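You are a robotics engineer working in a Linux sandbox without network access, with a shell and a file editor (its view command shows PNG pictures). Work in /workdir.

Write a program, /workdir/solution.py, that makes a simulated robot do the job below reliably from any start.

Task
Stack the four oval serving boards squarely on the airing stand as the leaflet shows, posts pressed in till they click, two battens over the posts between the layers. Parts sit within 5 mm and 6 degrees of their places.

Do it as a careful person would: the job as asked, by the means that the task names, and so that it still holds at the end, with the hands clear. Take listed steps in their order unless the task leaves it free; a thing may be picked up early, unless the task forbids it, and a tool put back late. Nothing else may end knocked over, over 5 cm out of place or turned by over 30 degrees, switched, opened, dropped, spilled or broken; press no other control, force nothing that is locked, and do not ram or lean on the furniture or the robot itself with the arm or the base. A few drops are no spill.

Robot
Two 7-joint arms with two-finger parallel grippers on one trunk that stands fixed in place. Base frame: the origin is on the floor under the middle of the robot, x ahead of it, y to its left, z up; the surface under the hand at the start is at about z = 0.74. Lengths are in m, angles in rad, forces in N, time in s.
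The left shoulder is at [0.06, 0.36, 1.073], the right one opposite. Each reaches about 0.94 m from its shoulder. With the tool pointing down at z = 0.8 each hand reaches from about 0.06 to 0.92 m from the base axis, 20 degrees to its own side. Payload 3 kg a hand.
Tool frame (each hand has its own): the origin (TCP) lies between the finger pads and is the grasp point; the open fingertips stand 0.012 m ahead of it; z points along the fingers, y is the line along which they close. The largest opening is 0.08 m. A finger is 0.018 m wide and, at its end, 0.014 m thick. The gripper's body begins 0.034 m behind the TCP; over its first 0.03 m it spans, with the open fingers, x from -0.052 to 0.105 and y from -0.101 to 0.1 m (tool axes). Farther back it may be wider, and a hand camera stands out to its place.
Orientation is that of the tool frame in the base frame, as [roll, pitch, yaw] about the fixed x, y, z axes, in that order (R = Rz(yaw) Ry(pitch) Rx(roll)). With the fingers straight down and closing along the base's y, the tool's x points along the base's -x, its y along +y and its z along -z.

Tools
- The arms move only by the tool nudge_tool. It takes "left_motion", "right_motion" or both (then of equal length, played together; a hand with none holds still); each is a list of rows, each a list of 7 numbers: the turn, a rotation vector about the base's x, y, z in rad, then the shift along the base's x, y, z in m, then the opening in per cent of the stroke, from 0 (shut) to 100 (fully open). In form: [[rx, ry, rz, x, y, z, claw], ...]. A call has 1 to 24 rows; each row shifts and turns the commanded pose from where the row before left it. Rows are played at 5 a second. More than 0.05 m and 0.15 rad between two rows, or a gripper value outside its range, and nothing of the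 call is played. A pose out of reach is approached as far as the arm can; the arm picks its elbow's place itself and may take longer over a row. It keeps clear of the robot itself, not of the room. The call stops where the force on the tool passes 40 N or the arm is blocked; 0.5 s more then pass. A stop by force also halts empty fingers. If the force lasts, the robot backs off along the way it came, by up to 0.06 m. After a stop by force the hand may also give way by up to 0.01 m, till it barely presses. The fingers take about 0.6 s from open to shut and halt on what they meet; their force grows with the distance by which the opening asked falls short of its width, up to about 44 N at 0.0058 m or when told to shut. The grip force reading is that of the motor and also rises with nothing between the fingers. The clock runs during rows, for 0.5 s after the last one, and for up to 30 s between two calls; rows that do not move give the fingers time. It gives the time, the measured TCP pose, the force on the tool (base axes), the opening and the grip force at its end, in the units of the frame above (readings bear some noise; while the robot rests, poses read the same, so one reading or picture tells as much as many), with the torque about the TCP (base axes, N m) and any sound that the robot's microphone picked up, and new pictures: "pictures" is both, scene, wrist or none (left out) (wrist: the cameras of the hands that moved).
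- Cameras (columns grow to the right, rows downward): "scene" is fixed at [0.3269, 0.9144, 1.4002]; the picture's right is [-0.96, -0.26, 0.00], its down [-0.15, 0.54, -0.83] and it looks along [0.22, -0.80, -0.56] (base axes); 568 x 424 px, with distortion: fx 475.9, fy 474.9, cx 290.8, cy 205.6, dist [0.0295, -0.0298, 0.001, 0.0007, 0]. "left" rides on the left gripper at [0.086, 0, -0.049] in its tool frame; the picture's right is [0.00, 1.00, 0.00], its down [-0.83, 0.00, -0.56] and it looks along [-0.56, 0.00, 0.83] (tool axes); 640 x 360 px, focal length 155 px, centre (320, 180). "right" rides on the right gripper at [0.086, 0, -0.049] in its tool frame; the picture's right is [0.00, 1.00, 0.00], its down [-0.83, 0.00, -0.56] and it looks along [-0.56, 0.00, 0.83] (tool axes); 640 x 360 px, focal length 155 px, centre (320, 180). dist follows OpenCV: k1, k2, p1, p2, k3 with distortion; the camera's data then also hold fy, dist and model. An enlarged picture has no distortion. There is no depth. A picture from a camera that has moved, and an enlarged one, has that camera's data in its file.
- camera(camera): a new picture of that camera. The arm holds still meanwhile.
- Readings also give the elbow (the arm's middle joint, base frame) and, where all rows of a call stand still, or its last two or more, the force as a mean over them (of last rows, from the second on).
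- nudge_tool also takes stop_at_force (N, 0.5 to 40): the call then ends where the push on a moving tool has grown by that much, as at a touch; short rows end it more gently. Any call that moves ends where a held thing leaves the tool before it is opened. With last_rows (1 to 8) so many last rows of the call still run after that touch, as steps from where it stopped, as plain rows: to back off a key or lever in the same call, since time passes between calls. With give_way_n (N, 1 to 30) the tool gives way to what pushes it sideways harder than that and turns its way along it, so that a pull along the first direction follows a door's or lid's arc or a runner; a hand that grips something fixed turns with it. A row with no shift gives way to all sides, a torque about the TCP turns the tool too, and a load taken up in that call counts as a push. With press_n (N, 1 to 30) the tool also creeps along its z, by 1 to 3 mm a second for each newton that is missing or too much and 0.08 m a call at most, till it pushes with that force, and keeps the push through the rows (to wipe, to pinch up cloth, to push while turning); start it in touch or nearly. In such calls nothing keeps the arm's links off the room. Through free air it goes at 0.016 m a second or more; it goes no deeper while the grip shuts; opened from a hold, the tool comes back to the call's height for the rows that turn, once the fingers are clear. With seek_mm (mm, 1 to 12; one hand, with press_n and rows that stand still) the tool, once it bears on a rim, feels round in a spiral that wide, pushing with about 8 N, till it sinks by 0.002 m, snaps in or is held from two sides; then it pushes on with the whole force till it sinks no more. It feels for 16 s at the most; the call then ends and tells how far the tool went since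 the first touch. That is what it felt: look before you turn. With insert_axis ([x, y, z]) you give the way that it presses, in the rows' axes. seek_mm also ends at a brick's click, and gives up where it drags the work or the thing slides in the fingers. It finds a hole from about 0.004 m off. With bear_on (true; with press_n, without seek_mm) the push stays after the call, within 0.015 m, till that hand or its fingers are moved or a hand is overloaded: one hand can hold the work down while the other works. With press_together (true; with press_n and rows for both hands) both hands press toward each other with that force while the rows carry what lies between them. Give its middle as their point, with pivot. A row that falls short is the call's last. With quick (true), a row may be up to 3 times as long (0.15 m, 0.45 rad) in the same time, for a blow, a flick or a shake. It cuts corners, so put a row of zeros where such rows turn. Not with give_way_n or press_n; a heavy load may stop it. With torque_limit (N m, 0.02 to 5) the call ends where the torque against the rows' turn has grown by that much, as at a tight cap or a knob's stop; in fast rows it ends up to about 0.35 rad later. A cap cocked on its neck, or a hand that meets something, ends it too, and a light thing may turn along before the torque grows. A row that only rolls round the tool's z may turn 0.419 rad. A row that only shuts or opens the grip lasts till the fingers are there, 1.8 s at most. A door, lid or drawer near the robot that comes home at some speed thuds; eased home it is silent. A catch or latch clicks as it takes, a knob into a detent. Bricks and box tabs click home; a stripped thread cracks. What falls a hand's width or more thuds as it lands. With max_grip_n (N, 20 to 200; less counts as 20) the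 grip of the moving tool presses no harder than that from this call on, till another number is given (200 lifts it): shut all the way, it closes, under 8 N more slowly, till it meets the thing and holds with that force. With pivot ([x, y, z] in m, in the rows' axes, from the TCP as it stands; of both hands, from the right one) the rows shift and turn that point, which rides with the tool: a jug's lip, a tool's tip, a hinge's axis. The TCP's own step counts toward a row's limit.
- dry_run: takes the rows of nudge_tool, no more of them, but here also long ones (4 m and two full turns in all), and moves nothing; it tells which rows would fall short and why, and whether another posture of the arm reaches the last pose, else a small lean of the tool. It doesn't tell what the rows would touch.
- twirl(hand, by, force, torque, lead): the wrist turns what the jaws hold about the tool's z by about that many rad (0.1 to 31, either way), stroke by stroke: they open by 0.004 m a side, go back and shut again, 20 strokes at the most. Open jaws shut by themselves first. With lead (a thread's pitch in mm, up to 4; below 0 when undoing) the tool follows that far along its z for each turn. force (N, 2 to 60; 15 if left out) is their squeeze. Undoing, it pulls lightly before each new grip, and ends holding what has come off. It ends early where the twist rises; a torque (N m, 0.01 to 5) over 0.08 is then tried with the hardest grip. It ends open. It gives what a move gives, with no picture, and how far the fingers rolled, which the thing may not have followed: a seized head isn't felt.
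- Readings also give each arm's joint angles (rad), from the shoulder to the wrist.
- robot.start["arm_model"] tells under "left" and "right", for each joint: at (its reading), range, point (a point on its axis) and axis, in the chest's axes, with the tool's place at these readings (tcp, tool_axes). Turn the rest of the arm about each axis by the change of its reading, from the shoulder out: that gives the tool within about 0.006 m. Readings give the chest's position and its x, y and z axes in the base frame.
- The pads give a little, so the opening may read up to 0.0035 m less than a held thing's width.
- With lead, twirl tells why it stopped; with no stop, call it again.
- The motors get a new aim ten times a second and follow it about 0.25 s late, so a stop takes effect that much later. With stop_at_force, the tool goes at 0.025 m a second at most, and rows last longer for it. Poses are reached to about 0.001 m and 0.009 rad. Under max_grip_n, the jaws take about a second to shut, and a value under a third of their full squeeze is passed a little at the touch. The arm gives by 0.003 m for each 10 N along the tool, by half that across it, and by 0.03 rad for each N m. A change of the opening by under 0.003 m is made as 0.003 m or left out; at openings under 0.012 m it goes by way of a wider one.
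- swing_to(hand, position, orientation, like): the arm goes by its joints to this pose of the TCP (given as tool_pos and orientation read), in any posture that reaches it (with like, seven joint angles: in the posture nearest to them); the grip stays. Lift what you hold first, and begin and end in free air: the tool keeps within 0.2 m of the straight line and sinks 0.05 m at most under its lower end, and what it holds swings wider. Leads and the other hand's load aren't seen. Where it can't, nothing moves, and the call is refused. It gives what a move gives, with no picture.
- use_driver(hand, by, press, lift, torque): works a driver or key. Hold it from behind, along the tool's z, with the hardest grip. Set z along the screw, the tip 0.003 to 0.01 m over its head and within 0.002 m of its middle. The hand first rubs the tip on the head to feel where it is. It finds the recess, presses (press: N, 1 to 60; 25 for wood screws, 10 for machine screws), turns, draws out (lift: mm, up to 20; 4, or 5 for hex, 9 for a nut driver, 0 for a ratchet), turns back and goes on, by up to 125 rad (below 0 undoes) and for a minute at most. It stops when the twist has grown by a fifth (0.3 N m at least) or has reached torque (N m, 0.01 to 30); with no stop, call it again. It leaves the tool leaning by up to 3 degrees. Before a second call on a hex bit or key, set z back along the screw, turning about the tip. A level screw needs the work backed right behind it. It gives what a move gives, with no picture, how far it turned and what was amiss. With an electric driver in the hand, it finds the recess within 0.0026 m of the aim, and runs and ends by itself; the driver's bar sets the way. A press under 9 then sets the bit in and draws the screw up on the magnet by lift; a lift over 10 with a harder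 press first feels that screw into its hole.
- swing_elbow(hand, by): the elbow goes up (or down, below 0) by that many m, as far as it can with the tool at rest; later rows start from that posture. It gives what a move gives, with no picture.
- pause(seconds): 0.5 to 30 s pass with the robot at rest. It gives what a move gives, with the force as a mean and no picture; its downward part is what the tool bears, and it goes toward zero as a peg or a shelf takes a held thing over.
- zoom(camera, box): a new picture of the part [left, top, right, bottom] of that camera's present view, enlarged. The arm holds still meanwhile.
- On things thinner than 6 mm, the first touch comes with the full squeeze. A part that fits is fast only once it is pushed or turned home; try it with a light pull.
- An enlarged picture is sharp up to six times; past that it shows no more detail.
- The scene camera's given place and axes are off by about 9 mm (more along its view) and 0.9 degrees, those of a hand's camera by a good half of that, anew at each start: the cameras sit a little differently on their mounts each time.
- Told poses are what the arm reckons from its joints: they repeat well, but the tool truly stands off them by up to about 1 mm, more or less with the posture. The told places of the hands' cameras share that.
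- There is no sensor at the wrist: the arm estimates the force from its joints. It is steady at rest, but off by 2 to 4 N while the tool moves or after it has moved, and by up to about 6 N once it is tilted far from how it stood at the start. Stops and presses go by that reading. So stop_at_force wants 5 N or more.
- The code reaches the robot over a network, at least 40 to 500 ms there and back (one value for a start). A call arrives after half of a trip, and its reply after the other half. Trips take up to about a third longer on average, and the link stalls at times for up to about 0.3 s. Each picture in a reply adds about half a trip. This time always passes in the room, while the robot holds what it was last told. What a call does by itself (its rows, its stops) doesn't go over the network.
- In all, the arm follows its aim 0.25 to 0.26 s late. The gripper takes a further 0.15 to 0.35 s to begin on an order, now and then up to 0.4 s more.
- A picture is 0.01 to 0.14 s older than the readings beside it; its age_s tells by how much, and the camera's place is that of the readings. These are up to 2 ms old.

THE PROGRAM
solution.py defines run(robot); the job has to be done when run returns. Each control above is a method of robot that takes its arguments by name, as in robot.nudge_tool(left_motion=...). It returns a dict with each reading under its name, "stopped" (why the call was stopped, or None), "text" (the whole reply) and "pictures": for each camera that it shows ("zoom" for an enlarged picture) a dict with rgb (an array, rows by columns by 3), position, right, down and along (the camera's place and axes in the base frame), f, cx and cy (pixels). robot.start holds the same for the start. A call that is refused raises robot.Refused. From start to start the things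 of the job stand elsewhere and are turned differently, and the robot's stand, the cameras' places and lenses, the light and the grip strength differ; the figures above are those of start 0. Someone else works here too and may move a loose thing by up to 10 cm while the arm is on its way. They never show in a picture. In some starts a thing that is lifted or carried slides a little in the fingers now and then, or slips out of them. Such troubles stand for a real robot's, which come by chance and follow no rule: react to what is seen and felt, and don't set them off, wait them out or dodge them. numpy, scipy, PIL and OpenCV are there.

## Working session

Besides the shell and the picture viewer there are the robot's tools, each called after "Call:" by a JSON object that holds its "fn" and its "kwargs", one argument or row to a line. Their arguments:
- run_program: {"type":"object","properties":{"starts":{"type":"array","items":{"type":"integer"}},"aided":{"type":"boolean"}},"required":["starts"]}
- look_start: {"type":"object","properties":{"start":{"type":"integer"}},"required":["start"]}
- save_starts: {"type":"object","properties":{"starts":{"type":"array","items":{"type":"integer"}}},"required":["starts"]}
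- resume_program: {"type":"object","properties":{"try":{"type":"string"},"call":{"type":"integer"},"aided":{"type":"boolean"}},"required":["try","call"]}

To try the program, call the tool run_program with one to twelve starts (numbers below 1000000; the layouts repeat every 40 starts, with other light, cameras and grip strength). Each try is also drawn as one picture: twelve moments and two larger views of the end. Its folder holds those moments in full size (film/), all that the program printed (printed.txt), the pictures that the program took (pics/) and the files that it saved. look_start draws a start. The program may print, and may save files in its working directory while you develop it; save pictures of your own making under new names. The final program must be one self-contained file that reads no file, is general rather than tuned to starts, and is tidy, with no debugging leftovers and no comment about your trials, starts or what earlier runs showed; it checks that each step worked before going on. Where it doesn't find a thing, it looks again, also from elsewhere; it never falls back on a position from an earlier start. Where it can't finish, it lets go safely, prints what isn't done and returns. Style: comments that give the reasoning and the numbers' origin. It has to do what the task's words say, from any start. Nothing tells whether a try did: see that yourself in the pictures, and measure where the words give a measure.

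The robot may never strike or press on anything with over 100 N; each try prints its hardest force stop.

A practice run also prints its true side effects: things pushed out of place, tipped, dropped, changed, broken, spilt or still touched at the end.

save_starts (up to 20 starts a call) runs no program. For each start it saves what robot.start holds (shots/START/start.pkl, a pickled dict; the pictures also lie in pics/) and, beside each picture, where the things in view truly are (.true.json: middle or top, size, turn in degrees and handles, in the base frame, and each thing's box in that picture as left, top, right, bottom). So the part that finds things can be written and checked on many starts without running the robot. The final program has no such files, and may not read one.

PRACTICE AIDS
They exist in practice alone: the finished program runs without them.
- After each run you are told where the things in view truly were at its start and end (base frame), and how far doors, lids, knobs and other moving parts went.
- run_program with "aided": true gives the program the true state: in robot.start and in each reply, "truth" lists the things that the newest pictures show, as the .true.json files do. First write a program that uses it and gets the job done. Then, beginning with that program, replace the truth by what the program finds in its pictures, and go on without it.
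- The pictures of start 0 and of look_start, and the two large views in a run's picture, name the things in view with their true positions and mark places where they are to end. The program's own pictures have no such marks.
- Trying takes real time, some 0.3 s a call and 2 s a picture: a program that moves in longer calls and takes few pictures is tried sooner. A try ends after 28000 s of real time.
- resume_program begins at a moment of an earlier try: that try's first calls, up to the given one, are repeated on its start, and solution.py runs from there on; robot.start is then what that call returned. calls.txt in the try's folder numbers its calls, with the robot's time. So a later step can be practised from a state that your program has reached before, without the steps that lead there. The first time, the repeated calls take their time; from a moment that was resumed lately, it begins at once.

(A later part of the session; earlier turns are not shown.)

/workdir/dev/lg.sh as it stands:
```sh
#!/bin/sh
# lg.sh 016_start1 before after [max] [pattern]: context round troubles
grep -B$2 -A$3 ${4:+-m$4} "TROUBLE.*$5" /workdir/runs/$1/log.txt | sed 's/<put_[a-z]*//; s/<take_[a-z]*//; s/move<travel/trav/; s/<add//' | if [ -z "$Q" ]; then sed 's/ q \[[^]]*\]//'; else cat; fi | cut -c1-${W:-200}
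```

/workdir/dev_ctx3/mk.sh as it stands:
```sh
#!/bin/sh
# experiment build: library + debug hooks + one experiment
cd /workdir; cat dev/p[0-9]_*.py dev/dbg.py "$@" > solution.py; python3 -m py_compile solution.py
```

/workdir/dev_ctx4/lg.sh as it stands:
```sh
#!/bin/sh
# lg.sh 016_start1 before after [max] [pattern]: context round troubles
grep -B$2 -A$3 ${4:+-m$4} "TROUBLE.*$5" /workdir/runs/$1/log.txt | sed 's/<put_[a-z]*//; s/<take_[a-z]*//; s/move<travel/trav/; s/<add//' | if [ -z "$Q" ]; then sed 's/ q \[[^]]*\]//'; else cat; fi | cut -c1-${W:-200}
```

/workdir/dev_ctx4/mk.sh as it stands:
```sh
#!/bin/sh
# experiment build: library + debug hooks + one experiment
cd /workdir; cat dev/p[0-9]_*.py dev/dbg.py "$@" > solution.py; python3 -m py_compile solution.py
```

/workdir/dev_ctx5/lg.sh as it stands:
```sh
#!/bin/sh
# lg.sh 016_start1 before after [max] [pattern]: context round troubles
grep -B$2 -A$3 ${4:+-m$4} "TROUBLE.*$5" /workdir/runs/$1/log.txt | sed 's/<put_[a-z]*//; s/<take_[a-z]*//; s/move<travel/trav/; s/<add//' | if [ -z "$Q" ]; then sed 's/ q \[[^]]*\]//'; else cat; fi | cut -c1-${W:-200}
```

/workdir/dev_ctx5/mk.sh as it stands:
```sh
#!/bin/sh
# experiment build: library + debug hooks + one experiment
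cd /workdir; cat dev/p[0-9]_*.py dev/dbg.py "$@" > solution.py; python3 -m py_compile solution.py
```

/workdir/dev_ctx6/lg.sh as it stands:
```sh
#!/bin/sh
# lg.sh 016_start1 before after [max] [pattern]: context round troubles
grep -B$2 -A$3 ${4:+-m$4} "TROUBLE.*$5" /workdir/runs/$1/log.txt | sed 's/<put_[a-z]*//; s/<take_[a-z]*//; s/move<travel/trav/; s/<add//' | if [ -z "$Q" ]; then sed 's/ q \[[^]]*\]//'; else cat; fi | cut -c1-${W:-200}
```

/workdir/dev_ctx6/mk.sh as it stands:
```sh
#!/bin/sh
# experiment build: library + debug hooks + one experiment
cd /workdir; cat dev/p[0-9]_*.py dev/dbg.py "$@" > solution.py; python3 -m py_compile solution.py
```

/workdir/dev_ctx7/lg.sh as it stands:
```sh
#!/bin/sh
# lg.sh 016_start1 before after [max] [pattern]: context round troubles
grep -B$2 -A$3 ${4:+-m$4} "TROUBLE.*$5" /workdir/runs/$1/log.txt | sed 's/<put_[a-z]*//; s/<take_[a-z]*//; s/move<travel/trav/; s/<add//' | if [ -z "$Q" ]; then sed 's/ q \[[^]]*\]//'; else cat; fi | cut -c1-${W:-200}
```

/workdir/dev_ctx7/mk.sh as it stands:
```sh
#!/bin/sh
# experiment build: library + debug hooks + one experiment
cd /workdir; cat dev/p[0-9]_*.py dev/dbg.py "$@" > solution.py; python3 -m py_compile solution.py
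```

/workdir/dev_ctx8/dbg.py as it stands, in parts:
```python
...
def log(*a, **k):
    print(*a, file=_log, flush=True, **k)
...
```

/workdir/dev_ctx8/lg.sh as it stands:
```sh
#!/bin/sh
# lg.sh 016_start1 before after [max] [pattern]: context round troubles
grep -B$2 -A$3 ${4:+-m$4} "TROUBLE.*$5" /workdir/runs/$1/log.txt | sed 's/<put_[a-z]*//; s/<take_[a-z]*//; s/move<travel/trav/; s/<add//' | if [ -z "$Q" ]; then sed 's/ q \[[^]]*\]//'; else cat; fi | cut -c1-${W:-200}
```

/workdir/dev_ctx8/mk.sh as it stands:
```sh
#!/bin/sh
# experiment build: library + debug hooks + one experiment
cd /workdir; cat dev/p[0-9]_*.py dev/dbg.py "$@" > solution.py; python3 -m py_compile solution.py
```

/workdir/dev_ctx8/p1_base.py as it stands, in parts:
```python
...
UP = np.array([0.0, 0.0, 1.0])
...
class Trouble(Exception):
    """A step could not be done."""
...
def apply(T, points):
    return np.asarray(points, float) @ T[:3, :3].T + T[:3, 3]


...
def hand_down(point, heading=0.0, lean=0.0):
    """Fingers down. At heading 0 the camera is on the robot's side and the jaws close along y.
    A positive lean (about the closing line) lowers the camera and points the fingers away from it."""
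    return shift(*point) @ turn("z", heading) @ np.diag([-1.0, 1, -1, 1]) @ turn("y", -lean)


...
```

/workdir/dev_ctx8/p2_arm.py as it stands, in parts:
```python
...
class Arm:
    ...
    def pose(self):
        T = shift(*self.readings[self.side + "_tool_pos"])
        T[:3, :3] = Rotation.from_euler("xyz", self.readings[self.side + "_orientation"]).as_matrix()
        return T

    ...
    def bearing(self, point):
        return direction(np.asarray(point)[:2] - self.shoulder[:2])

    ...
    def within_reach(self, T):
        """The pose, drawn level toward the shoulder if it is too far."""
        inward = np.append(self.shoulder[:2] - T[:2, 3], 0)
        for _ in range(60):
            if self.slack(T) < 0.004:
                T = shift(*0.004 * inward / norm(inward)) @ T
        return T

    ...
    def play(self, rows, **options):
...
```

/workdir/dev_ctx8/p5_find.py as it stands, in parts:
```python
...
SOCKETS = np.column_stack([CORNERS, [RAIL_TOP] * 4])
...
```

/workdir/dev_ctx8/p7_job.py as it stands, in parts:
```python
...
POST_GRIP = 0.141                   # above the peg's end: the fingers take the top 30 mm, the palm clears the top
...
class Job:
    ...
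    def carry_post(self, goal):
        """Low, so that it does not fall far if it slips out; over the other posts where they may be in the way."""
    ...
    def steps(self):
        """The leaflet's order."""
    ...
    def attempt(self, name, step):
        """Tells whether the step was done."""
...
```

```bash
cd /workdir; echo == 66; W=200 sh dev/lg.sh 033_start66 8 2; echo == 70;  W=170 sh dev/lg.sh 033_start70 24 3
```

```text
== 66
518.4 r 24 trav<lift_batten p [0.6395, -0.2536, 0.8625] F [-1.8, 0.3, 1.3] op 0.03 
519.5 r 1 trav<lift_batten p [0.6401, -0.2533, 0.8199] F [-1.1, -0.6, 1.3] op 0.03 
   LOOK 54 right look_again<lift_batten zoom 1.0
   FIT 86 [54] fit_batten<<genexpr><look_again share 1.00 d [0.3 0.  0. ] [ 0.   0.  -0.1] at [ 0.6394 -0.2088  0.75  ] 89.3
   FIT 87 [54] fit_batten<<genexpr><look_again share 0.53 d [ 0.5 -2.6  0. ] [0.  0.  0.1] at [ 0.6421 -0.2087  0.75  ] 89.4
522.8 r 9 feel<feel_down<close_on 7 p [0.6403, -0.2537, 0.7941] F [-1.5, 0.0, -0.7] op 0.03 
525.5 r 12 feel<feel_down<close_on 7 p [0.6398, -0.254, 0.7744] F [-1.1, -1.0, 0.8] op 0.03 ['stopped in row 9 (right hand): touch']
526.8 r 6 feel<feel_down<close_on 7 p [0.64, -0.254, 0.7743] F [-0.2, -0.7, 1.7] op 0.03 ['stopped in row 3 (right hand): touch']
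TROUBLE the hand met something on the way down feel_down<close_on<lift_batten
536.2 r 22 feel<recover 15 p [0.6401, -0.2541, 0.99] F [-1.3, -1.0, 0.1] op 0.03 
537.6 r 3 park<recover p [0.6396, -0.254, 1.0899] F [-1.4, 0.2, -0.6] op 0.03 
== 70
   FIT 131 [77] fit<refit share 0.48 d [-0.1 -0.   0. ] [ 0.  0. -0.] at [0.5864 0.0549 0.74  ] -92.4
771.9 r 5 move p [0.543, 0.1421, 0.9543] F [0.7, 0.3, 0.9] op 0.0253 
772.7 r 1 move<trim p [0.5441, 0.1416, 0.9522] F [0.7, 1.4, -0.3] op 0.0253 
776.3 r 15 feel 7 p [0.5442, 0.1412, 0.9231] F [1.6, 0.3, 1.9] op 0.0253 
778.0 r 6 feel 15 p [0.5446, 0.1416, 0.8971] F [1.2, 1.2, 1.9] op 0.0253 
779.4 r 2 grip<let_go p [0.5446, 0.1416, 0.8971] F [0.8, 1.1, 2.2] op 0.0405 
780.8 r 4 move p [0.5442, 0.1413, 0.9904] F [1.5, 0.4, -0.2] op 0.0405 
STEP seating batten 5
783.4 r 10 trav<seat_batten p [0.59, 0.1398, 0.9907] F [-0.4, -0.1, -1.4] op 0.0 
784.4 r 2 move<seat_batten p [0.5895, 0.14, 0.9468] F [1.0, 0.6, 0.3] op 0.0 
788.2 r 16 feel<seat_batten 10 p [0.5904, 0.14, 0.9084] F [0.5, 1.5, 2.4] op 0.0 ['stopped in row 16 (right hand): touch']
789.5 r 3 feel<seat_batten 10 p [0.5901, 0.1399, 0.9084] F [1.1, 1.3, 1.2] op 0.0 ['stopped in row 3 (right hand): touch']
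790.7 r 3 move<rise<seat_batten p [0.5896, 0.14, 0.9895] F [0.7, 1.4, -0.8] op 0.0 
STEP batten 6
794.9 r 18 trav<go_over p [0.6559, -0.2669, 1.0653] F [-0.4, 2.3, -0.9] op 0.0 
   LOOK 78 right look_for_battens zoom 1.4
797.1 r 6 trav<go_over p [0.5296, -0.3506, 1.0647] F [-0.2, 2.0, -0.5] op 0.0 
   LOOK 79 right look_for_battens zoom 1.4
799.4 r 7 trav<go_over p [0.7272, -0.3515, 1.0645] F [0.1, 0.0, -1.1] op 0.0 
   LOOK 80 right look_for_battens zoom 1.4
802.1 r 9 trav<go_over p [0.5488, -0.1339, 1.0652] F [2.2, 0.5, -0.9] op 0.0 
   LOOK 81 right look_for_battens zoom 1.4
804.6 r 8 trav<go_over p [0.4796, 0.0867, 1.0647] F [-1.1, 1.5, 0.0] op 0.0 
   LOOK 82 right look_for_battens zoom 1.4
TROUBLE no batten was found look_for_battens
805.8 r 1 park<recover p [0.48, 0.0859, 1.0895] F [0.2, 1.6, 0.0] op 0.0 
808.7 r SWING park<recover p [0.3797, -0.5401, 1.1196] miss 0.5 op 0.0 
812.7 r 16 trav<go_over p [0.6402, 0.0218, 1.0919] F [0.4, 0.8, -1.0] op 0.0 
```

```bash
cd /workdir; grep -A40 "TROUBLE no batten" runs/033_start70/log.txt | grep -v "feel\|trav" | sed 's/ q \[[^]]*\]//' | cut -c1-170 | head -30; python3 - <<'E'
from PIL import Image
ims=[Image.open(f'/workdir/runs/033_start70/v{n:03d}.png') for n in (78,79,80,81)]
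W,H=ims[0].size
o=Image.new('RGB',(2*W,2*H))
for k,i in enumerate(ims): o.paste(i.resize((W,H)),((k%2)*W,(k//2)*H))
o.save('/tmp/a.png')
E
```

```text
TROUBLE no batten was found look_for_battens<take_batten<add
805.8 r 1 park<recover p [0.48, 0.0859, 1.0895] F [0.2, 1.6, 0.0] op 0.0 
808.7 r SWING park<recover p [0.3797, -0.5401, 1.1196] miss 0.5 op 0.0 
   LOOK 83 right tidy_a_batten<take_batten<add zoom 1.3
   FIT 132 [83] fit<refit<tidy_a_batten share 0.86 d [-0.3  1.1  0. ] [0.  0.  0.1] at [0.5875 0.0552 0.74  ] -92.3
   FIT 133 [83] fit<refit<tidy_a_batten share 0.59 d [-0.   0.1  0. ] [0.  0.  0.1] at [0.5876 0.0552 0.74  ] -92.2
   LOOK 84 right look_round<tidy_a_batten<take_batten zoom 1.5
   LOOK 85 right look_round<tidy_a_batten<take_batten zoom 1.6
   LOOK 86 right look_round<tidy_a_batten<take_batten zoom 1.6
   LOOK 87 right look_round<tidy_a_batten<take_batten zoom 1.5
   FIT 134 [86] fit_batten<find_battens<flat_battens share 0.55 d [-0.4 -0.3  0. ] [ 0.  0. -0.] at [ 0.5707 -0.1783  0.75  ] 93.2
   FIT 135 [84, 85, 86, 87] <genexpr><best_fit<batten_through share 0.78 d [ 9.1  3.7 -3. ] [-0.4  0.   1.8] at [ 0.5712 -0.1798  0.751 ] 93.1
   FIT 136 [84, 85, 86, 87] <genexpr><best_fit<batten_through share 0.42 d [ 9.1 -3.7 -4.1] [-1.7  1.6  0.4] at [ 0.5708 -0.1798  0.7503] 92.9
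   FIT 137 [84, 85, 86, 87] <genexpr><best_fit<batten_through share 0.63 d [-5.4  2.9 -3. ] [-0.4  0.   1.8] at [ 0.5725 -0.2044  0.751 ] 93.1
   FIT 138 [84, 85, 86, 87] <genexpr><best_fit<batten_through share 0.36 d [-4.9 -4.2 -3.6] [-1.8  0.9  1.1] at [ 0.5718 -0.2039  0.7498] 92.3
   FIT 139 [84, 85, 86, 87] <genexpr><best_fit<batten_through share 0.78 d [ 3.1  3.7 -3. ] [-0.3  0.   1.8] at [ 0.5712 -0.1798  0.751 ] 93.1
   FIT 140 [84, 85, 86, 87] <genexpr><best_fit<batten_through share 0.54 d [ 3.  -4.4 -4.6] [-2.8  1.7  0.2] at [ 0.5703 -0.1799  0.7496] 93.0
   FIT 141 [84, 85, 86, 87] <genexpr><best_fit<batten_through share 0.78 d [-0.   0.  -0.1] [-0.3  0.   0. ] at [ 0.5712 -0.1798  0.7509] 93.2
   FIT 142 [84, 85, 86, 87] <genexpr><best_fit<batten_through share 0.69 d [-0.5 -4.4 -2.6] [-4.2  0.3 -0.5] at [ 0.5686 -0.1804  0.7466] 93.4
   FIT 143 [84, 85, 86, 87] <genexpr><best_fit<batten_through share 0.13 d [ 3.  -5.4  5.2] [ 3.9  0.  -1.7] at [0.7737 0.0339 0.7695] -153.3
   FIT 144 [84, 85, 86, 87] <genexpr><best_fit<batten_through share 0.14 d [0.4 5.1 5.7] [ 3.1 -2.2 -0.5] at [0.7755 0.0351 0.7682] -153.9
   FIT 145 [84, 85, 86, 87] <genexpr><best_fit<batten_through share 0.22 d [16.3  0.4 -4.4] [-4.1 -0.4 -0.3] at [ 0.7214 -0.0013  0.7939] -151.7
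   FIT 146 [84, 85, 86, 87] <genexpr><best_fit<batten_through share 0.17 d [14.9 -6.   1.6] [-4.6 -0.9  1.2] at [0.7208 0.0007 0.7918] -152.4
   FIT 147 [84, 85, 86, 87] <genexpr><best_fit<batten_through share 0.14 d [-2.1 -0.5  5.7] [-10.8  -1.2  -2.4] at [0.8187 0.0528 0.7427] -154.1
   FIT 148 [84, 85, 86, 87] <genexpr><best_fit<batten_through share 0.21 d [-4.4  4.5  3.2] [-7.4 -0.   2.2] at [0.8186 0.0558 0.7406] -151.3
   FIT 149 [84, 85, 86, 87] <genexpr><best_fit<batten_through share 0.21 d [ 2.7 -0.6  0.7] [-5.6  0.4 -1.3] at [ 0.7194 -0.0017  0.7959] -153.2
   FIT 150 [84, 85, 86, 87] <genexpr><best_fit<batten_through share 0.16 d [2.9 0.3 0.6] [-5.6 -0.9  0.7] at [ 0.7191 -0.0019  0.7957] -152.6
   FIT 151 [84, 85, 86, 87] <genexpr><best_fit<batten_through share 0.12 d [-9.5 -2.8  6.1] [-2.3  0.1 -1.8] at [0.7849 0.0293 0.7613] 175.2
   FIT 152 [84, 85, 86, 87] <genexpr><best_fit<batten_through share 0.11 d [-9.9  3.5  4. ] [-0.   1.3 -0.2] at [0.7845 0.0305 0.7587] 178.3
   FIT 153 [84, 85, 86, 87] <genexpr><best_fit<batten_through share 0.29 d [21.6 -2.9  1.8] [ 3.8 -0.3  2.3] at [0.7006 0.0338 0.7843] 179.4
```

View /tmp/a.png

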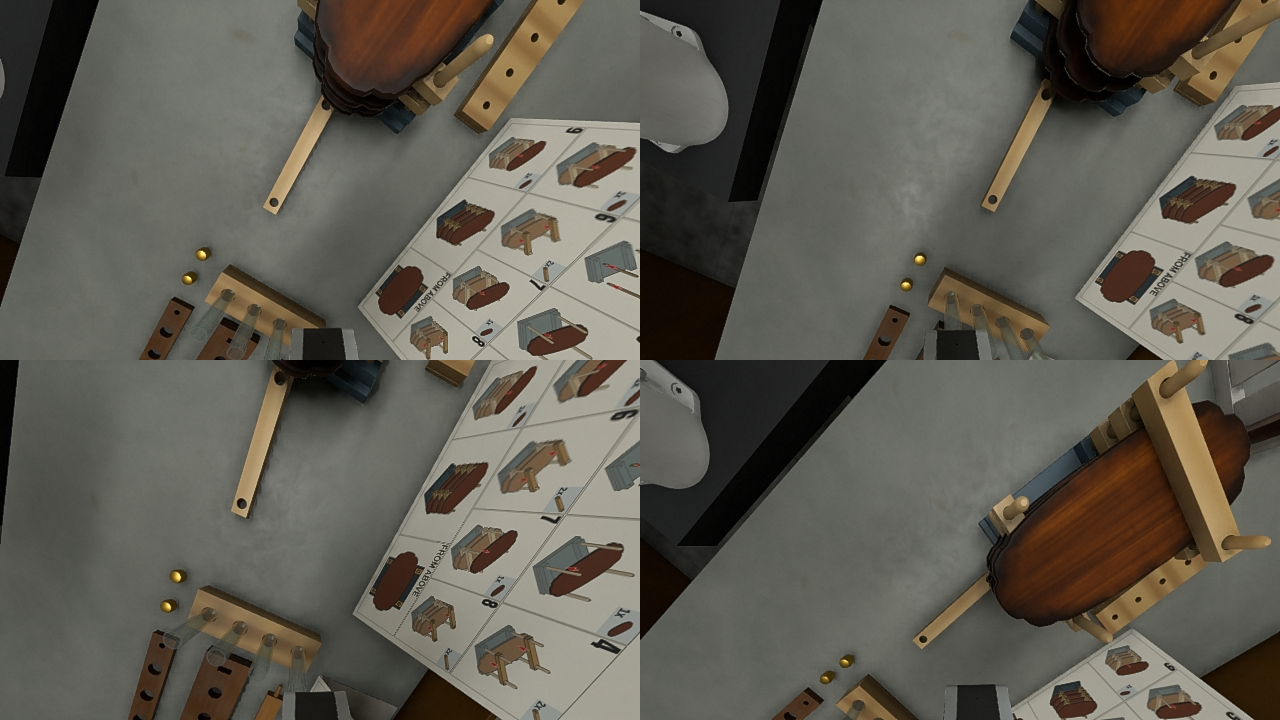

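```bash
cd /workdir; cat dev/e23.py; for d in runs/03[0-3]_start*; do grep -H -B1 "held thing left" $d/log.txt | sed 's/ q \[[^]]*\]//; s/ F \[[^]]*\]//; s/runs\///; s/\/log.txt//; s/(left hand).*//; s/(right hand).*//' | cut -c1-150; done
```

```text
# drops posts on purpose, then lets the real steps recover; posts only
def run(robot):
    job=Job(robot)
    arm=job.left
    rng=np.random.default_rng(int(abs(arm.readings['right_tool_pos'][0])*1e4)+SEED)
    drops=[1]
    put=job.put_post
    def put_post():
        if drops[0] and job.stack.posts>=first:
            drops[0]-=1
            arm.move(arm.within_reach(at_height(arm.aim,rng.uniform(1.0,1.09))))
            if rng.random()<.6:
                arm.rise(HIGH); hole=apply(job.stack.pose,SOCKETS[job.stack.posts])
                arm.move(shift(*(hole-arm.aim[:3,3])[:2]*rng.uniform(.1,.8))@arm.aim)
            else: arm.move(arm.within_reach(shift(*rng.uniform(-.004,.004,2))@arm.aim))
            log('DROP'); job.let_go(.03); raise Trouble('dropped on purpose')
        put()
    first=rng.integers(0,4)
    job.put_post=put_post
    for name,step in job.steps():
        if name.startswith('finding the bat'): break
        if not job.attempt(name,step): print('FAILED',name); break
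    job.attempt("clearing the hands", lambda: job.recover(put_back=True))
    _pk.dump(_fits, open('fits.pkl', 'wb'))
SEED=0
030_start40-   FIT 96 [62] see_held<see_batten<take_batten share 0.96 d [ 0.8 -0.5 -0.5] [0.  1.6 0.1] at [ 0.6119 -0.2092  0.8253] -88.5
030_start40:537.5 r 17 move<travel<put_batten p [0.611, -0.1816, 0.9921] op 0.0 ['heard: thud', 'stopped in row 6 
--
030_start40-580.2 r 2 grip<close_on<lift_batten p [0.6228, -0.2037, 0.7599] op 0.0253 
030_start40:581.8 r 8 move<lift_batten<take_batten p [0.6223, -0.2043, 0.7994] op 0.0 ['stopped in row 6 
030_start44-   FIT 89 [57] see_held<see_batten<take_batten share 1.00 d [ 0.3 -1.3 -0.8] [-0.   1.2  0.3] at [ 0.6395 -0.2015  0.8239] 93.2
030_start44:470.6 r 21 move<travel<put_batten p [0.6388, -0.2026, 0.9525] op 0.0 ['stopped in row 4 
--
030_start44-753.5 r 2 grip<close_on<lift_batten p [0.7407, -0.1656, 0.7589] op 0.0256 
030_start44:756.0 r 8 move<lift_batten<take_batten p [0.741, -0.1662, 0.8251] op 0.0 ['stopped in row 8 
031_start53-98.3 l 3 move<lift_post<take_post p [0.8131, 0.1013, 0.9157] op 0.0136 
031_start53:101.1 l 12 move<travel<put_post p [0.6055, -0.0184, 1.0911] op 0.0 ['heard: thud, thud', 'stopped in row 11 
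031_start54-653.7 l 2 grip<close_on<lift_batten p [0.6327, -0.0958, 0.7595] op 0.0256 
031_start54:655.9 l 8 move<lift_batten<take_batten p [0.6329, -0.0948, 0.8062] op 0.0 ['stopped in row 7 
031_start55-555.1 r 2 grip<close_on<lift_batten p [0.6839, -0.2002, 0.759] op 0.0254 
031_start55:556.9 r 8 move<lift_batten<take_batten p [0.6842, -0.2006, 0.8013] op 0.0 ['stopped in row 6 
032_start28-124.4 l 3 move<lift_post<take_post p [0.8436, 0.2637, 0.9138] op 0.0138 
032_start28:125.8 l 13 move<carry_post<put_post p [0.827, 0.2605, 0.9578] op 0.0 ['stopped in row 3 
--
032_start28-666.3 r 8 move<lift_batten<lay_out_batten p [0.7316, -0.1213, 0.8245] op 0.0255 
032_start28:668.3 r 24 move<travel<put_down p [0.7315, -0.121, 1.0253] op 0.0 ['heard: thud', 'stopped in row 7 
032_start58-   FIT 61 [46] see_held<see_batten<take_batten share 1.00 d [ 0.1 -0.7 -1.5] [-0.   0.8  0.2] at [ 0.4563 -0.0721  0.8249] -94.3
032_start58:371.1 l 21 move<travel<put_batten p [0.4565, -0.0717, 0.9427] op 0.0 ['stopped in row 3 
033_start65-447.1 r 2 grip<close_on<lift_batten p [0.5527, -0.2164, 0.7593] op 0.0253 
033_start65:448.9 r 8 move<lift_batten<take_batten p [0.5528, -0.2159, 0.811] op 0.0 ['stopped in row 7 
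```

```bash
cd /workdir; cat > dev/e26.py <<'E'
# drops two posts on purpose along the low carry, then lets the real steps recover; posts only
def run(robot):
    job=Job(robot)
    arm=job.left
    rng=np.random.default_rng(int(abs(arm.readings['right_tool_pos'][0])*1e4)+SEED)
    when=set(rng.choice(4,2,replace=False).tolist())
    put=job.put_post
    def put_post():
        if job.stack.posts in when:
            when.discard(job.stack.posts)
            hole=apply(job.stack.pose,SOCKETS[job.stack.posts])
            goal=arm.within_reach(hand_down(hole + (POST_GRIP + 0.035) * UP, arm.bearing(hole), 15))
            real=arm.run
            def cut(goals,step,gaps=None,**o):
                rows=arm.rows(goals,step,gaps)[:24]
                k=int(rng.integers(0,min(len(rows),13)))
                rows=[r[:6]+[r[6] if j<k-1 else 24.0] for j,r in enumerate(rows[:k+3])]
                arm.play(rows); arm.aim=arm.pose; arm.gap=0.0192
                log('DROP',k,len(rows),arm.pose[:3,3]); print('drop at',np.round(arm.pose[:3,3],3))
                raise Trouble('dropped on purpose')
            arm.run=cut
            try: job.carry_post(goal)
            finally: del arm.run
        put()
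    job.put_post=put_post
    for name,step in job.steps():
        if name.startswith('finding the bat'): break
        if not job.attempt(name,step): print('FAILED',name); break
    job.held_well=False
    job.attempt("clearing the hands", job.recover)
    _pk.dump(_fits, open('fits.pkl', 'wb'))
SEED=0
E
sh dev/mk.sh dev/e26.py
```

```text
(no output)
```

Call:
{"fn": "run_program", "kwargs": {
  "starts": [2,3,5,6,7,8,9,11],
  "aided": true
}}

```text
start 2: the program ran to its end; ended at 269 s after 158 calls; force stops 0; side effects: none; picture: runs/034_start2/film.png
truly, at the start (base frame, m): airing stand middle [0.589, 0.163, 0.761], turned -106.0 degrees; oval serving board middle [0.661, 0.466, 0.832], turned -70.0 degrees; spacer batten middle [0.453, -0.148, 0.75], turned 154.0 degrees; spacer batten middle [0.564, -0.126, 0.75], turned -177.0 degrees; oval serving board middle [0.716, 0.487, 0.832], turned -70.0 degrees; spacer batten middle [0.624, -0.11, 0.75], turned -178.0 degrees; spacer batten middle [0.68, -0.136, 0.75], turned -177.0 degrees; oval serving board middle [0.77, 0.507, 0.832], turned -70.0 degrees; spacer batten middle [0.731, -0.154, 0.75], turned 180.0 degrees; spacer batten middle [0.782, -0.163, 0.75], turned 179.0 degrees; oval serving board middle [0.825, 0.527, 0.832], turned -70.0 degrees; corner post middle [0.779, 0.229, 0.826], turned 91.0 degrees; corner post middle [0.78, 0.179, 0.826], turned 91.0 degrees; corner post middle [0.781, 0.129, 0.826], turned 91.0 degrees; corner post middle [0.781, 0.079, 0.826], turned 91.0 degrees; glass tube middle [0.595, -0.355, 0.818], turned 90.0 degrees
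truly, at the end (base frame, m): airing stand middle [0.587, 0.165, 0.761], turned -106.0 degrees; oval serving board middle [0.661, 0.466, 0.832], turned -70.0 degrees; spacer batten middle [0.453, -0.148, 0.75], turned 154.0 degrees; spacer batten middle [0.564, -0.126, 0.75], turned -177.0 degrees; oval serving board middle [0.716, 0.487, 0.832], turned -70.0 degrees; spacer batten middle [0.624, -0.11, 0.75], turned -178.0 degrees; spacer batten middle [0.68, -0.136, 0.75], turned -177.0 degrees; oval serving board middle [0.77, 0.507, 0.832], turned -70.0 degrees; spacer batten middle [0.731, -0.154, 0.75], turned 180.0 degrees; spacer batten middle [0.782, -0.163, 0.75], turned 179.0 degrees; oval serving board middle [0.825, 0.527, 0.832], turned -70.0 degrees; corner post middle [0.526, 0.27, 0.847], turned 95.0 degrees; corner post middle [0.347, 0.213, 0.747], turned 0.0 degrees; corner post middle [0.781, 0.129, 0.826], turned 91.0 degrees; corner post middle [0.781, 0.079, 0.826], turned 91.0 degrees; tube rail middle [0.529, -0.62, 0.747], turned -89.0 degrees
drop at [0.672 0.154 0.96 ]
post 2: dropped on purpose
post 2: no post can be taken
post 2: no post can be taken
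post 2: no post can be taken
post 2: no post can be taken
post 2: no post can be taken
post 2: no post can be taken
post 2: no post can be taken
FAILED post 2

start 3: the program ran to its end; ended at 1185 s after 631 calls; force stops 0; side effects: bs post0 on the floor; picture: runs/034_start3/film.png
truly, at the start (base frame, m): airing stand middle [0.599, 0.087, 0.761], turned -85.0 degrees; oval serving board middle [0.682, 0.503, 0.832], turned -87.0 degrees; spacer batten middle [0.394, -0.149, 0.75], turned -157.0 degrees; spacer batten middle [0.561, -0.163, 0.75], turned -178.0 degrees; oval serving board middle [0.74, 0.506, 0.832], turned -87.0 degrees; spacer batten middle [0.619, -0.19, 0.75], turned 176.0 degrees; spacer batten middle [0.675, -0.219, 0.75], turned -180.0 degrees; oval serving board middle [0.798, 0.509, 0.832], turned -87.0 degrees; spacer batten middle [0.734, -0.236, 0.75], turned -4.0 degrees; spacer batten middle [0.79, -0.196, 0.75], turned 178.0 degrees; oval serving board middle [0.856, 0.511, 0.832], turned -87.0 degrees; corner post middle [0.778, 0.225, 0.826], turned 86.0 degrees; corner post middle [0.774, 0.175, 0.826], turned 86.0 degrees; corner post middle [0.771, 0.125, 0.826], turned 86.0 degrees; corner post middle [0.768, 0.075, 0.826], turned 86.0 degrees; glass tube middle [0.595, -0.405, 0.818], turned 90.0 degrees
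truly, at the end (base frame, m): airing stand middle [0.599, 0.087, 0.761], turned -85.0 degrees; oval serving board middle [0.682, 0.503, 0.832], turned -87.0 degrees; spacer batten middle [0.394, -0.149, 0.75], turned -157.0 degrees; spacer batten middle [0.561, -0.163, 0.75], turned -178.0 degrees; oval serving board middle [0.74, 0.506, 0.832], turned -87.0 degrees; spacer batten middle [0.619, -0.19, 0.75], turned 176.0 degrees; spacer batten middle [0.675, -0.219, 0.75], turned -180.0 degrees; oval serving board middle [0.798, 0.509, 0.832], turned -87.0 degrees; spacer batten middle [0.734, -0.236, 0.75], turned -4.0 degrees; spacer batten middle [0.79, -0.196, 0.75], turned 178.0 degrees; oval serving board middle [0.856, 0.511, 0.832], turned -87.0 degrees; corner post middle [0.283, 1.162, 0.007], turned -42.0 degrees; corner post middle [0.505, 0.164, 0.847], turned 80.0 degrees; corner post middle [0.52, -0.006, 0.847], turned 78.0 degrees; corner post middle [0.677, 0.18, 0.847], turned 98.0 degrees; glass tube middle [0.595, -0.405, 0.818], turned 90.0 degrees
drop at [0.559 0.177 0.959]
post 1: dropped on purpose
drop at [0.77  0.126 1.028]
post 2: dropped on purpose
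post 4: no post was found
post 4: no post was found
post 4: no post was found
post 4: no post was found
post 4: no post was found
post 4: no post was found
post 4: no post was found
post 4: no post was found
FAILED post 4

start 5: the program ran to its end; ended at 724 s after 277 calls; force stops 0; side effects: none; picture: runs/034_start5/film.png
truly, at the start (base frame, m): airing stand middle [0.582, 0.153, 0.761], turned -80.0 degrees; oval serving board middle [0.664, 0.46, 0.832], turned -93.0 degrees; spacer batten middle [0.429, -0.174, 0.75], turned -170.0 degrees; spacer batten middle [0.545, -0.214, 0.75], turned -179.0 degrees; oval serving board middle [0.722, 0.457, 0.832], turned -93.0 degrees; spacer batten middle [0.607, -0.152, 0.75], turned 175.0 degrees; spacer batten middle [0.681, -0.106, 0.75], turned 177.0 degrees; oval serving board middle [0.779, 0.455, 0.832], turned -93.0 degrees; spacer batten middle [0.751, -0.166, 0.75], turned -178.0 degrees; spacer batten middle [0.796, -0.17, 0.75], turned -180.0 degrees; oval serving board middle [0.837, 0.452, 0.832], turned -93.0 degrees; corner post middle [0.788, 0.173, 0.826], turned 87.0 degrees; corner post middle [0.785, 0.123, 0.826], turned 87.0 degrees; corner post middle [0.783, 0.073, 0.826], turned 87.0 degrees; corner post middle [0.781, 0.023, 0.826], turned 87.0 degrees; glass tube middle [0.595, -0.405, 0.818], turned 90.0 degrees
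truly, at the end (base frame, m): airing stand middle [0.582, 0.153, 0.761], turned -80.0 degrees; oval serving board middle [0.664, 0.46, 0.832], turned -93.0 degrees; spacer batten middle [0.429, -0.174, 0.75], turned -170.0 degrees; spacer batten middle [0.545, -0.214, 0.75], turned -179.0 degrees; oval serving board middle [0.722, 0.457, 0.832], turned -93.0 degrees; spacer batten middle [0.607, -0.152, 0.75], turned 175.0 degrees; spacer batten middle [0.681, -0.106, 0.75], turned 177.0 degrees; oval serving board middle [0.779, 0.455, 0.832], turned -93.0 degrees; spacer batten middle [0.751, -0.166, 0.75], turned -178.0 degrees; spacer batten middle [0.796, -0.17, 0.75], turned -180.0 degrees; oval serving board middle [0.837, 0.452, 0.832], turned -93.0 degrees; corner post middle [0.481, 0.221, 0.847], turned 87.0 degrees; corner post middle [0.738, 0.09, 0.747], turned -13.0 degrees; corner post middle [0.512, 0.054, 0.847], turned 71.0 degrees; corner post middle [0.781, 0.023, 0.826], turned 87.0 degrees; glass tube middle [0.595, -0.405, 0.818], turned 90.0 degrees
drop at [0.676 0.096 0.958]
post 2: dropped on purpose
post 2: the hand met something on the way down
post 2: the hand met something on the way down
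post 2: a post is no longer where it was
post 2: the hand met something on the way down
post 3: the hand met something on the way down
post 3: a post is no longer where it was
post 3: a post is no longer where it was
post 3: a post is no longer where it was
post 3: a post is no longer where it was
post 3: a post is no longer where it was
post 3: a post is no longer where it was
post 3: a post is no longer where it was
FAILED post 3

start 6: the program ran to its end; ended at 494 s after 275 calls; force stops 0; side effects: none; picture: runs/034_start6/film.png
truly, at the start (base frame, m): airing stand middle [0.611, 0.168, 0.761], turned -85.0 degrees; oval serving board middle [0.499, 0.507, 0.832], turned -103.0 degrees; spacer batten middle [0.441, -0.122, 0.75], turned 165.0 degrees; spacer batten middle [0.524, -0.119, 0.75], turned 7.0 degrees; oval serving board middle [0.556, 0.493, 0.832], turned -103.0 degrees; spacer batten middle [0.615, -0.135, 0.75], turned -167.0 degrees; spacer batten middle [0.681, -0.158, 0.75], turned 180.0 degrees; oval serving board middle [0.612, 0.48, 0.832], turned -103.0 degrees; spacer batten middle [0.746, -0.2, 0.75], turned -177.0 degrees; spacer batten middle [0.802, -0.158, 0.75], turned 179.0 degrees; oval serving board middle [0.669, 0.466, 0.832], turned -103.0 degrees; corner post middle [0.786, 0.245, 0.826], turned 90.0 degrees; corner post middle [0.786, 0.195, 0.826], turned 90.0 degrees; corner post middle [0.786, 0.145, 0.826], turned 90.0 degrees; corner post middle [0.785, 0.095, 0.826], turned 90.0 degrees; board holder middle [0.583, 0.487, 0.777], turned -103.0 degrees
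truly, at the end (base frame, m): airing stand middle [0.613, 0.168, 0.761], turned -85.0 degrees; oval serving board middle [0.499, 0.507, 0.832], turned -103.0 degrees; spacer batten middle [0.441, -0.122, 0.75], turned 165.0 degrees; spacer batten middle [0.524, -0.119, 0.75], turned 7.0 degrees; oval serving board middle [0.556, 0.493, 0.832], turned -103.0 degrees; spacer batten middle [0.615, -0.135, 0.75], turned -167.0 degrees; spacer batten middle [0.681, -0.158, 0.75], turned 180.0 degrees; oval serving board middle [0.612, 0.48, 0.832], turned -103.0 degrees; spacer batten middle [0.746, -0.2, 0.75], turned -177.0 degrees; spacer batten middle [0.802, -0.158, 0.75], turned 179.0 degrees; oval serving board middle [0.669, 0.466, 0.832], turned -103.0 degrees; corner post middle [0.52, 0.246, 0.847], turned 91.0 degrees; corner post middle [0.706, 0.091, 0.847], turned 44.0 degrees; corner post middle [0.534, 0.076, 0.847], turned 74.0 degrees; corner post middle [0.692, 0.26, 0.847], turned 96.0 degrees; glass tube middle [0.595, -0.405, 0.818], turned 90.0 degrees
drop at [0.533 0.076 0.958]
post 2: dropped on purpose
post 4: the left arm was stopped on its way
drop at [0.434 0.105 0.96 ]
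post 4: dropped on purpose

start 7: the program ran to its end; ended at 1146 s after 534 calls; force stops 0; side effects: none; picture: runs/034_start7/film.png
truly, at the start (base frame, m): airing stand middle [0.62, 0.054, 0.761], turned -95.0 degrees; oval serving board middle [0.49, 0.452, 0.832], turned -96.0 degrees; spacer batten middle [0.415, -0.201, 0.75], turned -160.0 degrees; spacer batten middle [0.522, -0.255, 0.75], turned -168.0 degrees; oval serving board middle [0.548, 0.446, 0.832], turned -96.0 degrees; spacer batten middle [0.615, -0.252, 0.75], turned 179.0 degrees; spacer batten middle [0.672, -0.207, 0.75], turned 180.0 degrees; oval serving board middle [0.606, 0.44, 0.832], turned -96.0 degrees; spacer batten middle [0.727, -0.279, 0.75], turned 7.0 degrees; spacer batten middle [0.798, -0.232, 0.75], turned 175.0 degrees; oval serving board middle [0.663, 0.434, 0.832], turned -96.0 degrees; corner post middle [0.79, 0.136, 0.826], turned 88.0 degrees; corner post middle [0.788, 0.086, 0.826], turned 88.0 degrees; corner post middle [0.787, 0.036, 0.826], turned 88.0 degrees; corner post middle [0.786, -0.014, 0.826], turned 88.0 degrees; glass tube middle [0.595, -0.455, 0.818], turned 90.0 degrees
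truly, at the end (base frame, m): airing stand middle [0.62, 0.054, 0.761], turned -95.0 degrees; oval serving board middle [0.49, 0.452, 0.832], turned -96.0 degrees; spacer batten middle [0.415, -0.201, 0.75], turned -160.0 degrees; spacer batten middle [0.522, -0.255, 0.75], turned -168.0 degrees; oval serving board middle [0.548, 0.446, 0.832], turned -96.0 degrees; spacer batten middle [0.615, -0.252, 0.75], turned 179.0 degrees; spacer batten middle [0.672, -0.207, 0.75], turned 180.0 degrees; oval serving board middle [0.606, 0.44, 0.832], turned -96.0 degrees; spacer batten middle [0.727, -0.279, 0.75], turned 7.0 degrees; spacer batten middle [0.798, -0.232, 0.75], turned 175.0 degrees; oval serving board middle [0.663, 0.434, 0.832], turned -96.0 degrees; corner post middle [0.423, 0.293, 0.747], turned -72.0 degrees; corner post middle [0.54, 0.145, 0.847], turned 81.0 degrees; corner post middle [0.526, -0.024, 0.847], turned 79.0 degrees; corner post middle [0.713, 0.131, 0.847], turned 99.0 degrees; glass tube middle [0.595, -0.455, 0.818], turned 90.0 degrees
drop at [0.54  0.146 0.957]
post 1: dropped on purpose
post 4: no post can be taken
post 4: no post can be taken
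post 4: no post can be taken
post 4: no post can be taken
post 4: no post can be taken
post 4: no post can be taken
post 4: no post can be taken
post 4: no post can be taken
FAILED post 4

start 8: the program ran to its end; ended at 502 s after 264 calls; force stops 0; side effects: none; picture: runs/034_start8/film.png
truly, at the start (base frame, m): airing stand middle [0.661, 0.169, 0.761], turned -82.0 degrees; oval serving board middle [0.695, 0.511, 0.832], turned -104.0 degrees; spacer batten middle [0.537, -0.098, 0.75], turned 165.0 degrees; spacer batten middle [0.605, -0.121, 0.75], turned -180.0 degrees; oval serving board middle [0.751, 0.497, 0.832], turned -104.0 degrees; spacer batten middle [0.653, -0.131, 0.75], turned -180.0 degrees; spacer batten middle [0.728, -0.076, 0.75], turned 175.0 degrees; oval serving board middle [0.808, 0.483, 0.832], turned -104.0 degrees; spacer batten middle [0.798, -0.115, 0.75], turned -180.0 degrees; spacer batten middle [0.846, -0.11, 0.75], turned 179.0 degrees; oval serving board middle [0.864, 0.47, 0.832], turned -104.0 degrees; corner post middle [0.829, 0.26, 0.826], turned 90.0 degrees; corner post middle [0.829, 0.21, 0.826], turned 90.0 degrees; corner post middle [0.829, 0.16, 0.826], turned 90.0 degrees; corner post middle [0.829, 0.11, 0.826], turned 90.0 degrees; glass tube middle [0.645, -0.355, 0.818], turned 90.0 degrees
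truly, at the end (base frame, m): airing stand middle [0.661, 0.169, 0.761], turned -82.0 degrees; oval serving board middle [0.695, 0.511, 0.832], turned -104.0 degrees; spacer batten middle [0.537, -0.098, 0.75], turned 165.0 degrees; spacer batten middle [0.605, -0.121, 0.75], turned -180.0 degrees; oval serving board middle [0.751, 0.497, 0.832], turned -104.0 degrees; spacer batten middle [0.653, -0.131, 0.75], turned -180.0 degrees; spacer batten middle [0.728, -0.076, 0.75], turned 175.0 degrees; oval serving board middle [0.808, 0.483, 0.832], turned -104.0 degrees; spacer batten middle [0.798, -0.115, 0.75], turned -180.0 degrees; spacer batten middle [0.846, -0.11, 0.75], turned 179.0 degrees; oval serving board middle [0.864, 0.47, 0.832], turned -104.0 degrees; corner post middle [0.349, 0.168, 0.747], turned -180.0 degrees; corner post middle [0.564, 0.241, 0.847], turned 92.0 degrees; corner post middle [0.587, 0.073, 0.847], turned 76.0 degrees; corner post middle [0.735, 0.265, 0.847], turned 97.0 degrees; tube rail middle [0.579, -0.62, 0.747], turned -89.0 degrees
drop at [0.563 0.239 0.958]
post 1: dropped on purpose
post 1: a post has slid in the fingers
post 4: no post can be taken
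post 4: no post can be taken
post 4: no post can be taken
post 4: no post can be taken
post 4: no post can be taken
post 4: no post can be taken
post 4: no post can be taken
post 4: no post can be taken
FAILED post 4

start 9: the program ran to its end; ended at 554 s after 373 calls; force stops 1, the hardest at 40 N; side effects: none; picture: runs/034_start9/film.png
truly, at the start (base frame, m): airing stand middle [0.607, 0.133, 0.761], turned -93.0 degrees; oval serving board middle [0.465, 0.459, 0.832], turned -86.0 degrees; spacer batten middle [0.457, -0.098, 0.75], turned 175.0 degrees; spacer batten middle [0.531, -0.167, 0.75], turned 170.0 degrees; oval serving board middle [0.523, 0.463, 0.832], turned -86.0 degrees; spacer batten middle [0.625, -0.201, 0.75], turned 179.0 degrees; spacer batten middle [0.692, -0.105, 0.75], turned -178.0 degrees; oval serving board middle [0.581, 0.467, 0.832], turned -86.0 degrees; spacer batten middle [0.747, -0.179, 0.75], turned -180.0 degrees; spacer batten middle [0.793, -0.115, 0.75], turned 2.0 degrees; oval serving board middle [0.638, 0.47, 0.832], turned -86.0 degrees; corner post middle [0.766, 0.231, 0.826], turned 95.0 degrees; corner post middle [0.771, 0.181, 0.826], turned 95.0 degrees; corner post middle [0.775, 0.132, 0.826], turned 95.0 degrees; corner post middle [0.779, 0.082, 0.826], turned 95.0 degrees; glass tube middle [0.595, -0.405, 0.818], turned 90.0 degrees
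truly, at the end (base frame, m): airing stand middle [0.606, 0.132, 0.761], turned -93.0 degrees; oval serving board middle [0.465, 0.459, 0.832], turned -86.0 degrees; spacer batten middle [0.457, -0.098, 0.75], turned 175.0 degrees; spacer batten middle [0.531, -0.167, 0.75], turned 170.0 degrees; oval serving board middle [0.523, 0.463, 0.832], turned -86.0 degrees; spacer batten middle [0.625, -0.201, 0.75], turned 179.0 degrees; spacer batten middle [0.692, -0.105, 0.75], turned -178.0 degrees; oval serving board middle [0.581, 0.467, 0.832], turned -86.0 degrees; spacer batten middle [0.747, -0.179, 0.75], turned -180.0 degrees; spacer batten middle [0.793, -0.115, 0.75], turned 2.0 degrees; oval serving board middle [0.638, 0.47, 0.832], turned -86.0 degrees; corner post middle [1.024, 0.653, 0.747], turned 174.0 degrees; corner post middle [0.524, 0.222, 0.847], turned 89.0 degrees; corner post middle [0.516, 0.052, 0.847], turned 71.0 degrees; corner post middle [0.351, 0.132, 0.747], turned -180.0 degrees; board holder middle [0.551, 0.465, 0.777], turned -86.0 degrees
drop at [0.713 0.23  0.958]
post 1: dropped on purpose
drop at [0.696 0.214 1.09 ]
post 3: dropped on purpose
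post 3: a peg does not find its socket
post 3: a post does not click
post 3: a post does not click
post 3: a post does not click
post 3: a peg does not find its socket
post 3: the left arm was stopped on its way
post 3: the left arm was stopped on its way
FAILED post 3

start 11: the program ran to its end; ended at 791 s after 379 calls; force stops 0; side effects: none; picture: runs/034_start11/film.png
truly, at the start (base frame, m): airing stand middle [0.641, 0.127, 0.761], turned -94.0 degrees; oval serving board middle [0.56, 0.47, 0.832], turned -104.0 degrees; spacer batten middle [0.527, -0.113, 0.75], turned 176.0 degrees; spacer batten middle [0.601, -0.182, 0.75], turned -180.0 degrees; oval serving board middle [0.616, 0.456, 0.832], turned -104.0 degrees; spacer batten middle [0.676, -0.153, 0.75], turned -172.0 degrees; spacer batten middle [0.732, -0.17, 0.75], turned 180.0 degrees; oval serving board middle [0.672, 0.442, 0.832], turned -104.0 degrees; spacer batten middle [0.788, -0.141, 0.75], turned -176.0 degrees; spacer batten middle [0.839, -0.164, 0.75], turned 180.0 degrees; oval serving board middle [0.729, 0.428, 0.832], turned -104.0 degrees; corner post middle [0.837, 0.203, 0.826], turned 87.0 degrees; corner post middle [0.834, 0.153, 0.826], turned 87.0 degrees; corner post middle [0.832, 0.103, 0.826], turned 87.0 degrees; corner post middle [0.83, 0.053, 0.826], turned 87.0 degrees; glass tube middle [0.645, -0.405, 0.818], turned 90.0 degrees
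truly, at the end (base frame, m): airing stand middle [0.641, 0.127, 0.761], turned -94.0 degrees; oval serving board middle [0.56, 0.47, 0.832], turned -104.0 degrees; spacer batten middle [0.527, -0.113, 0.75], turned 176.0 degrees; spacer batten middle [0.601, -0.182, 0.75], turned -180.0 degrees; oval serving board middle [0.616, 0.456, 0.832], turned -104.0 degrees; spacer batten middle [0.676, -0.153, 0.75], turned -172.0 degrees; spacer batten middle [0.732, -0.17, 0.75], turned 180.0 degrees; oval serving board middle [0.672, 0.442, 0.832], turned -104.0 degrees; spacer batten middle [0.788, -0.141, 0.75], turned -176.0 degrees; spacer batten middle [0.839, -0.164, 0.75], turned 180.0 degrees; oval serving board middle [0.729, 0.428, 0.832], turned -104.0 degrees; corner post middle [0.768, 0.316, 0.747], turned -100.0 degrees; corner post middle [0.56, 0.217, 0.847], turned 89.0 degrees; corner post middle [0.55, 0.047, 0.847], turned 72.0 degrees; corner post middle [0.733, 0.206, 0.847], turned 92.0 degrees; brass knob middle [0.564, -0.435, 0.752], turned 90.0 degrees
drop at [0.698 0.21  0.958]
post 1: dropped on purpose
drop at [0.753 0.086 1.09 ]
post 2: dropped on purpose
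post 2: the left arm was stopped on its way
post 4: no post can be taken
post 4: no post can be taken
post 4: no post can be taken
post 4: no post can be taken
post 4: a post is no longer where it was
post 4: no post can be taken
post 4: a post is no longer where it was
post 4: a post is no longer where it was
FAILED post 4
```

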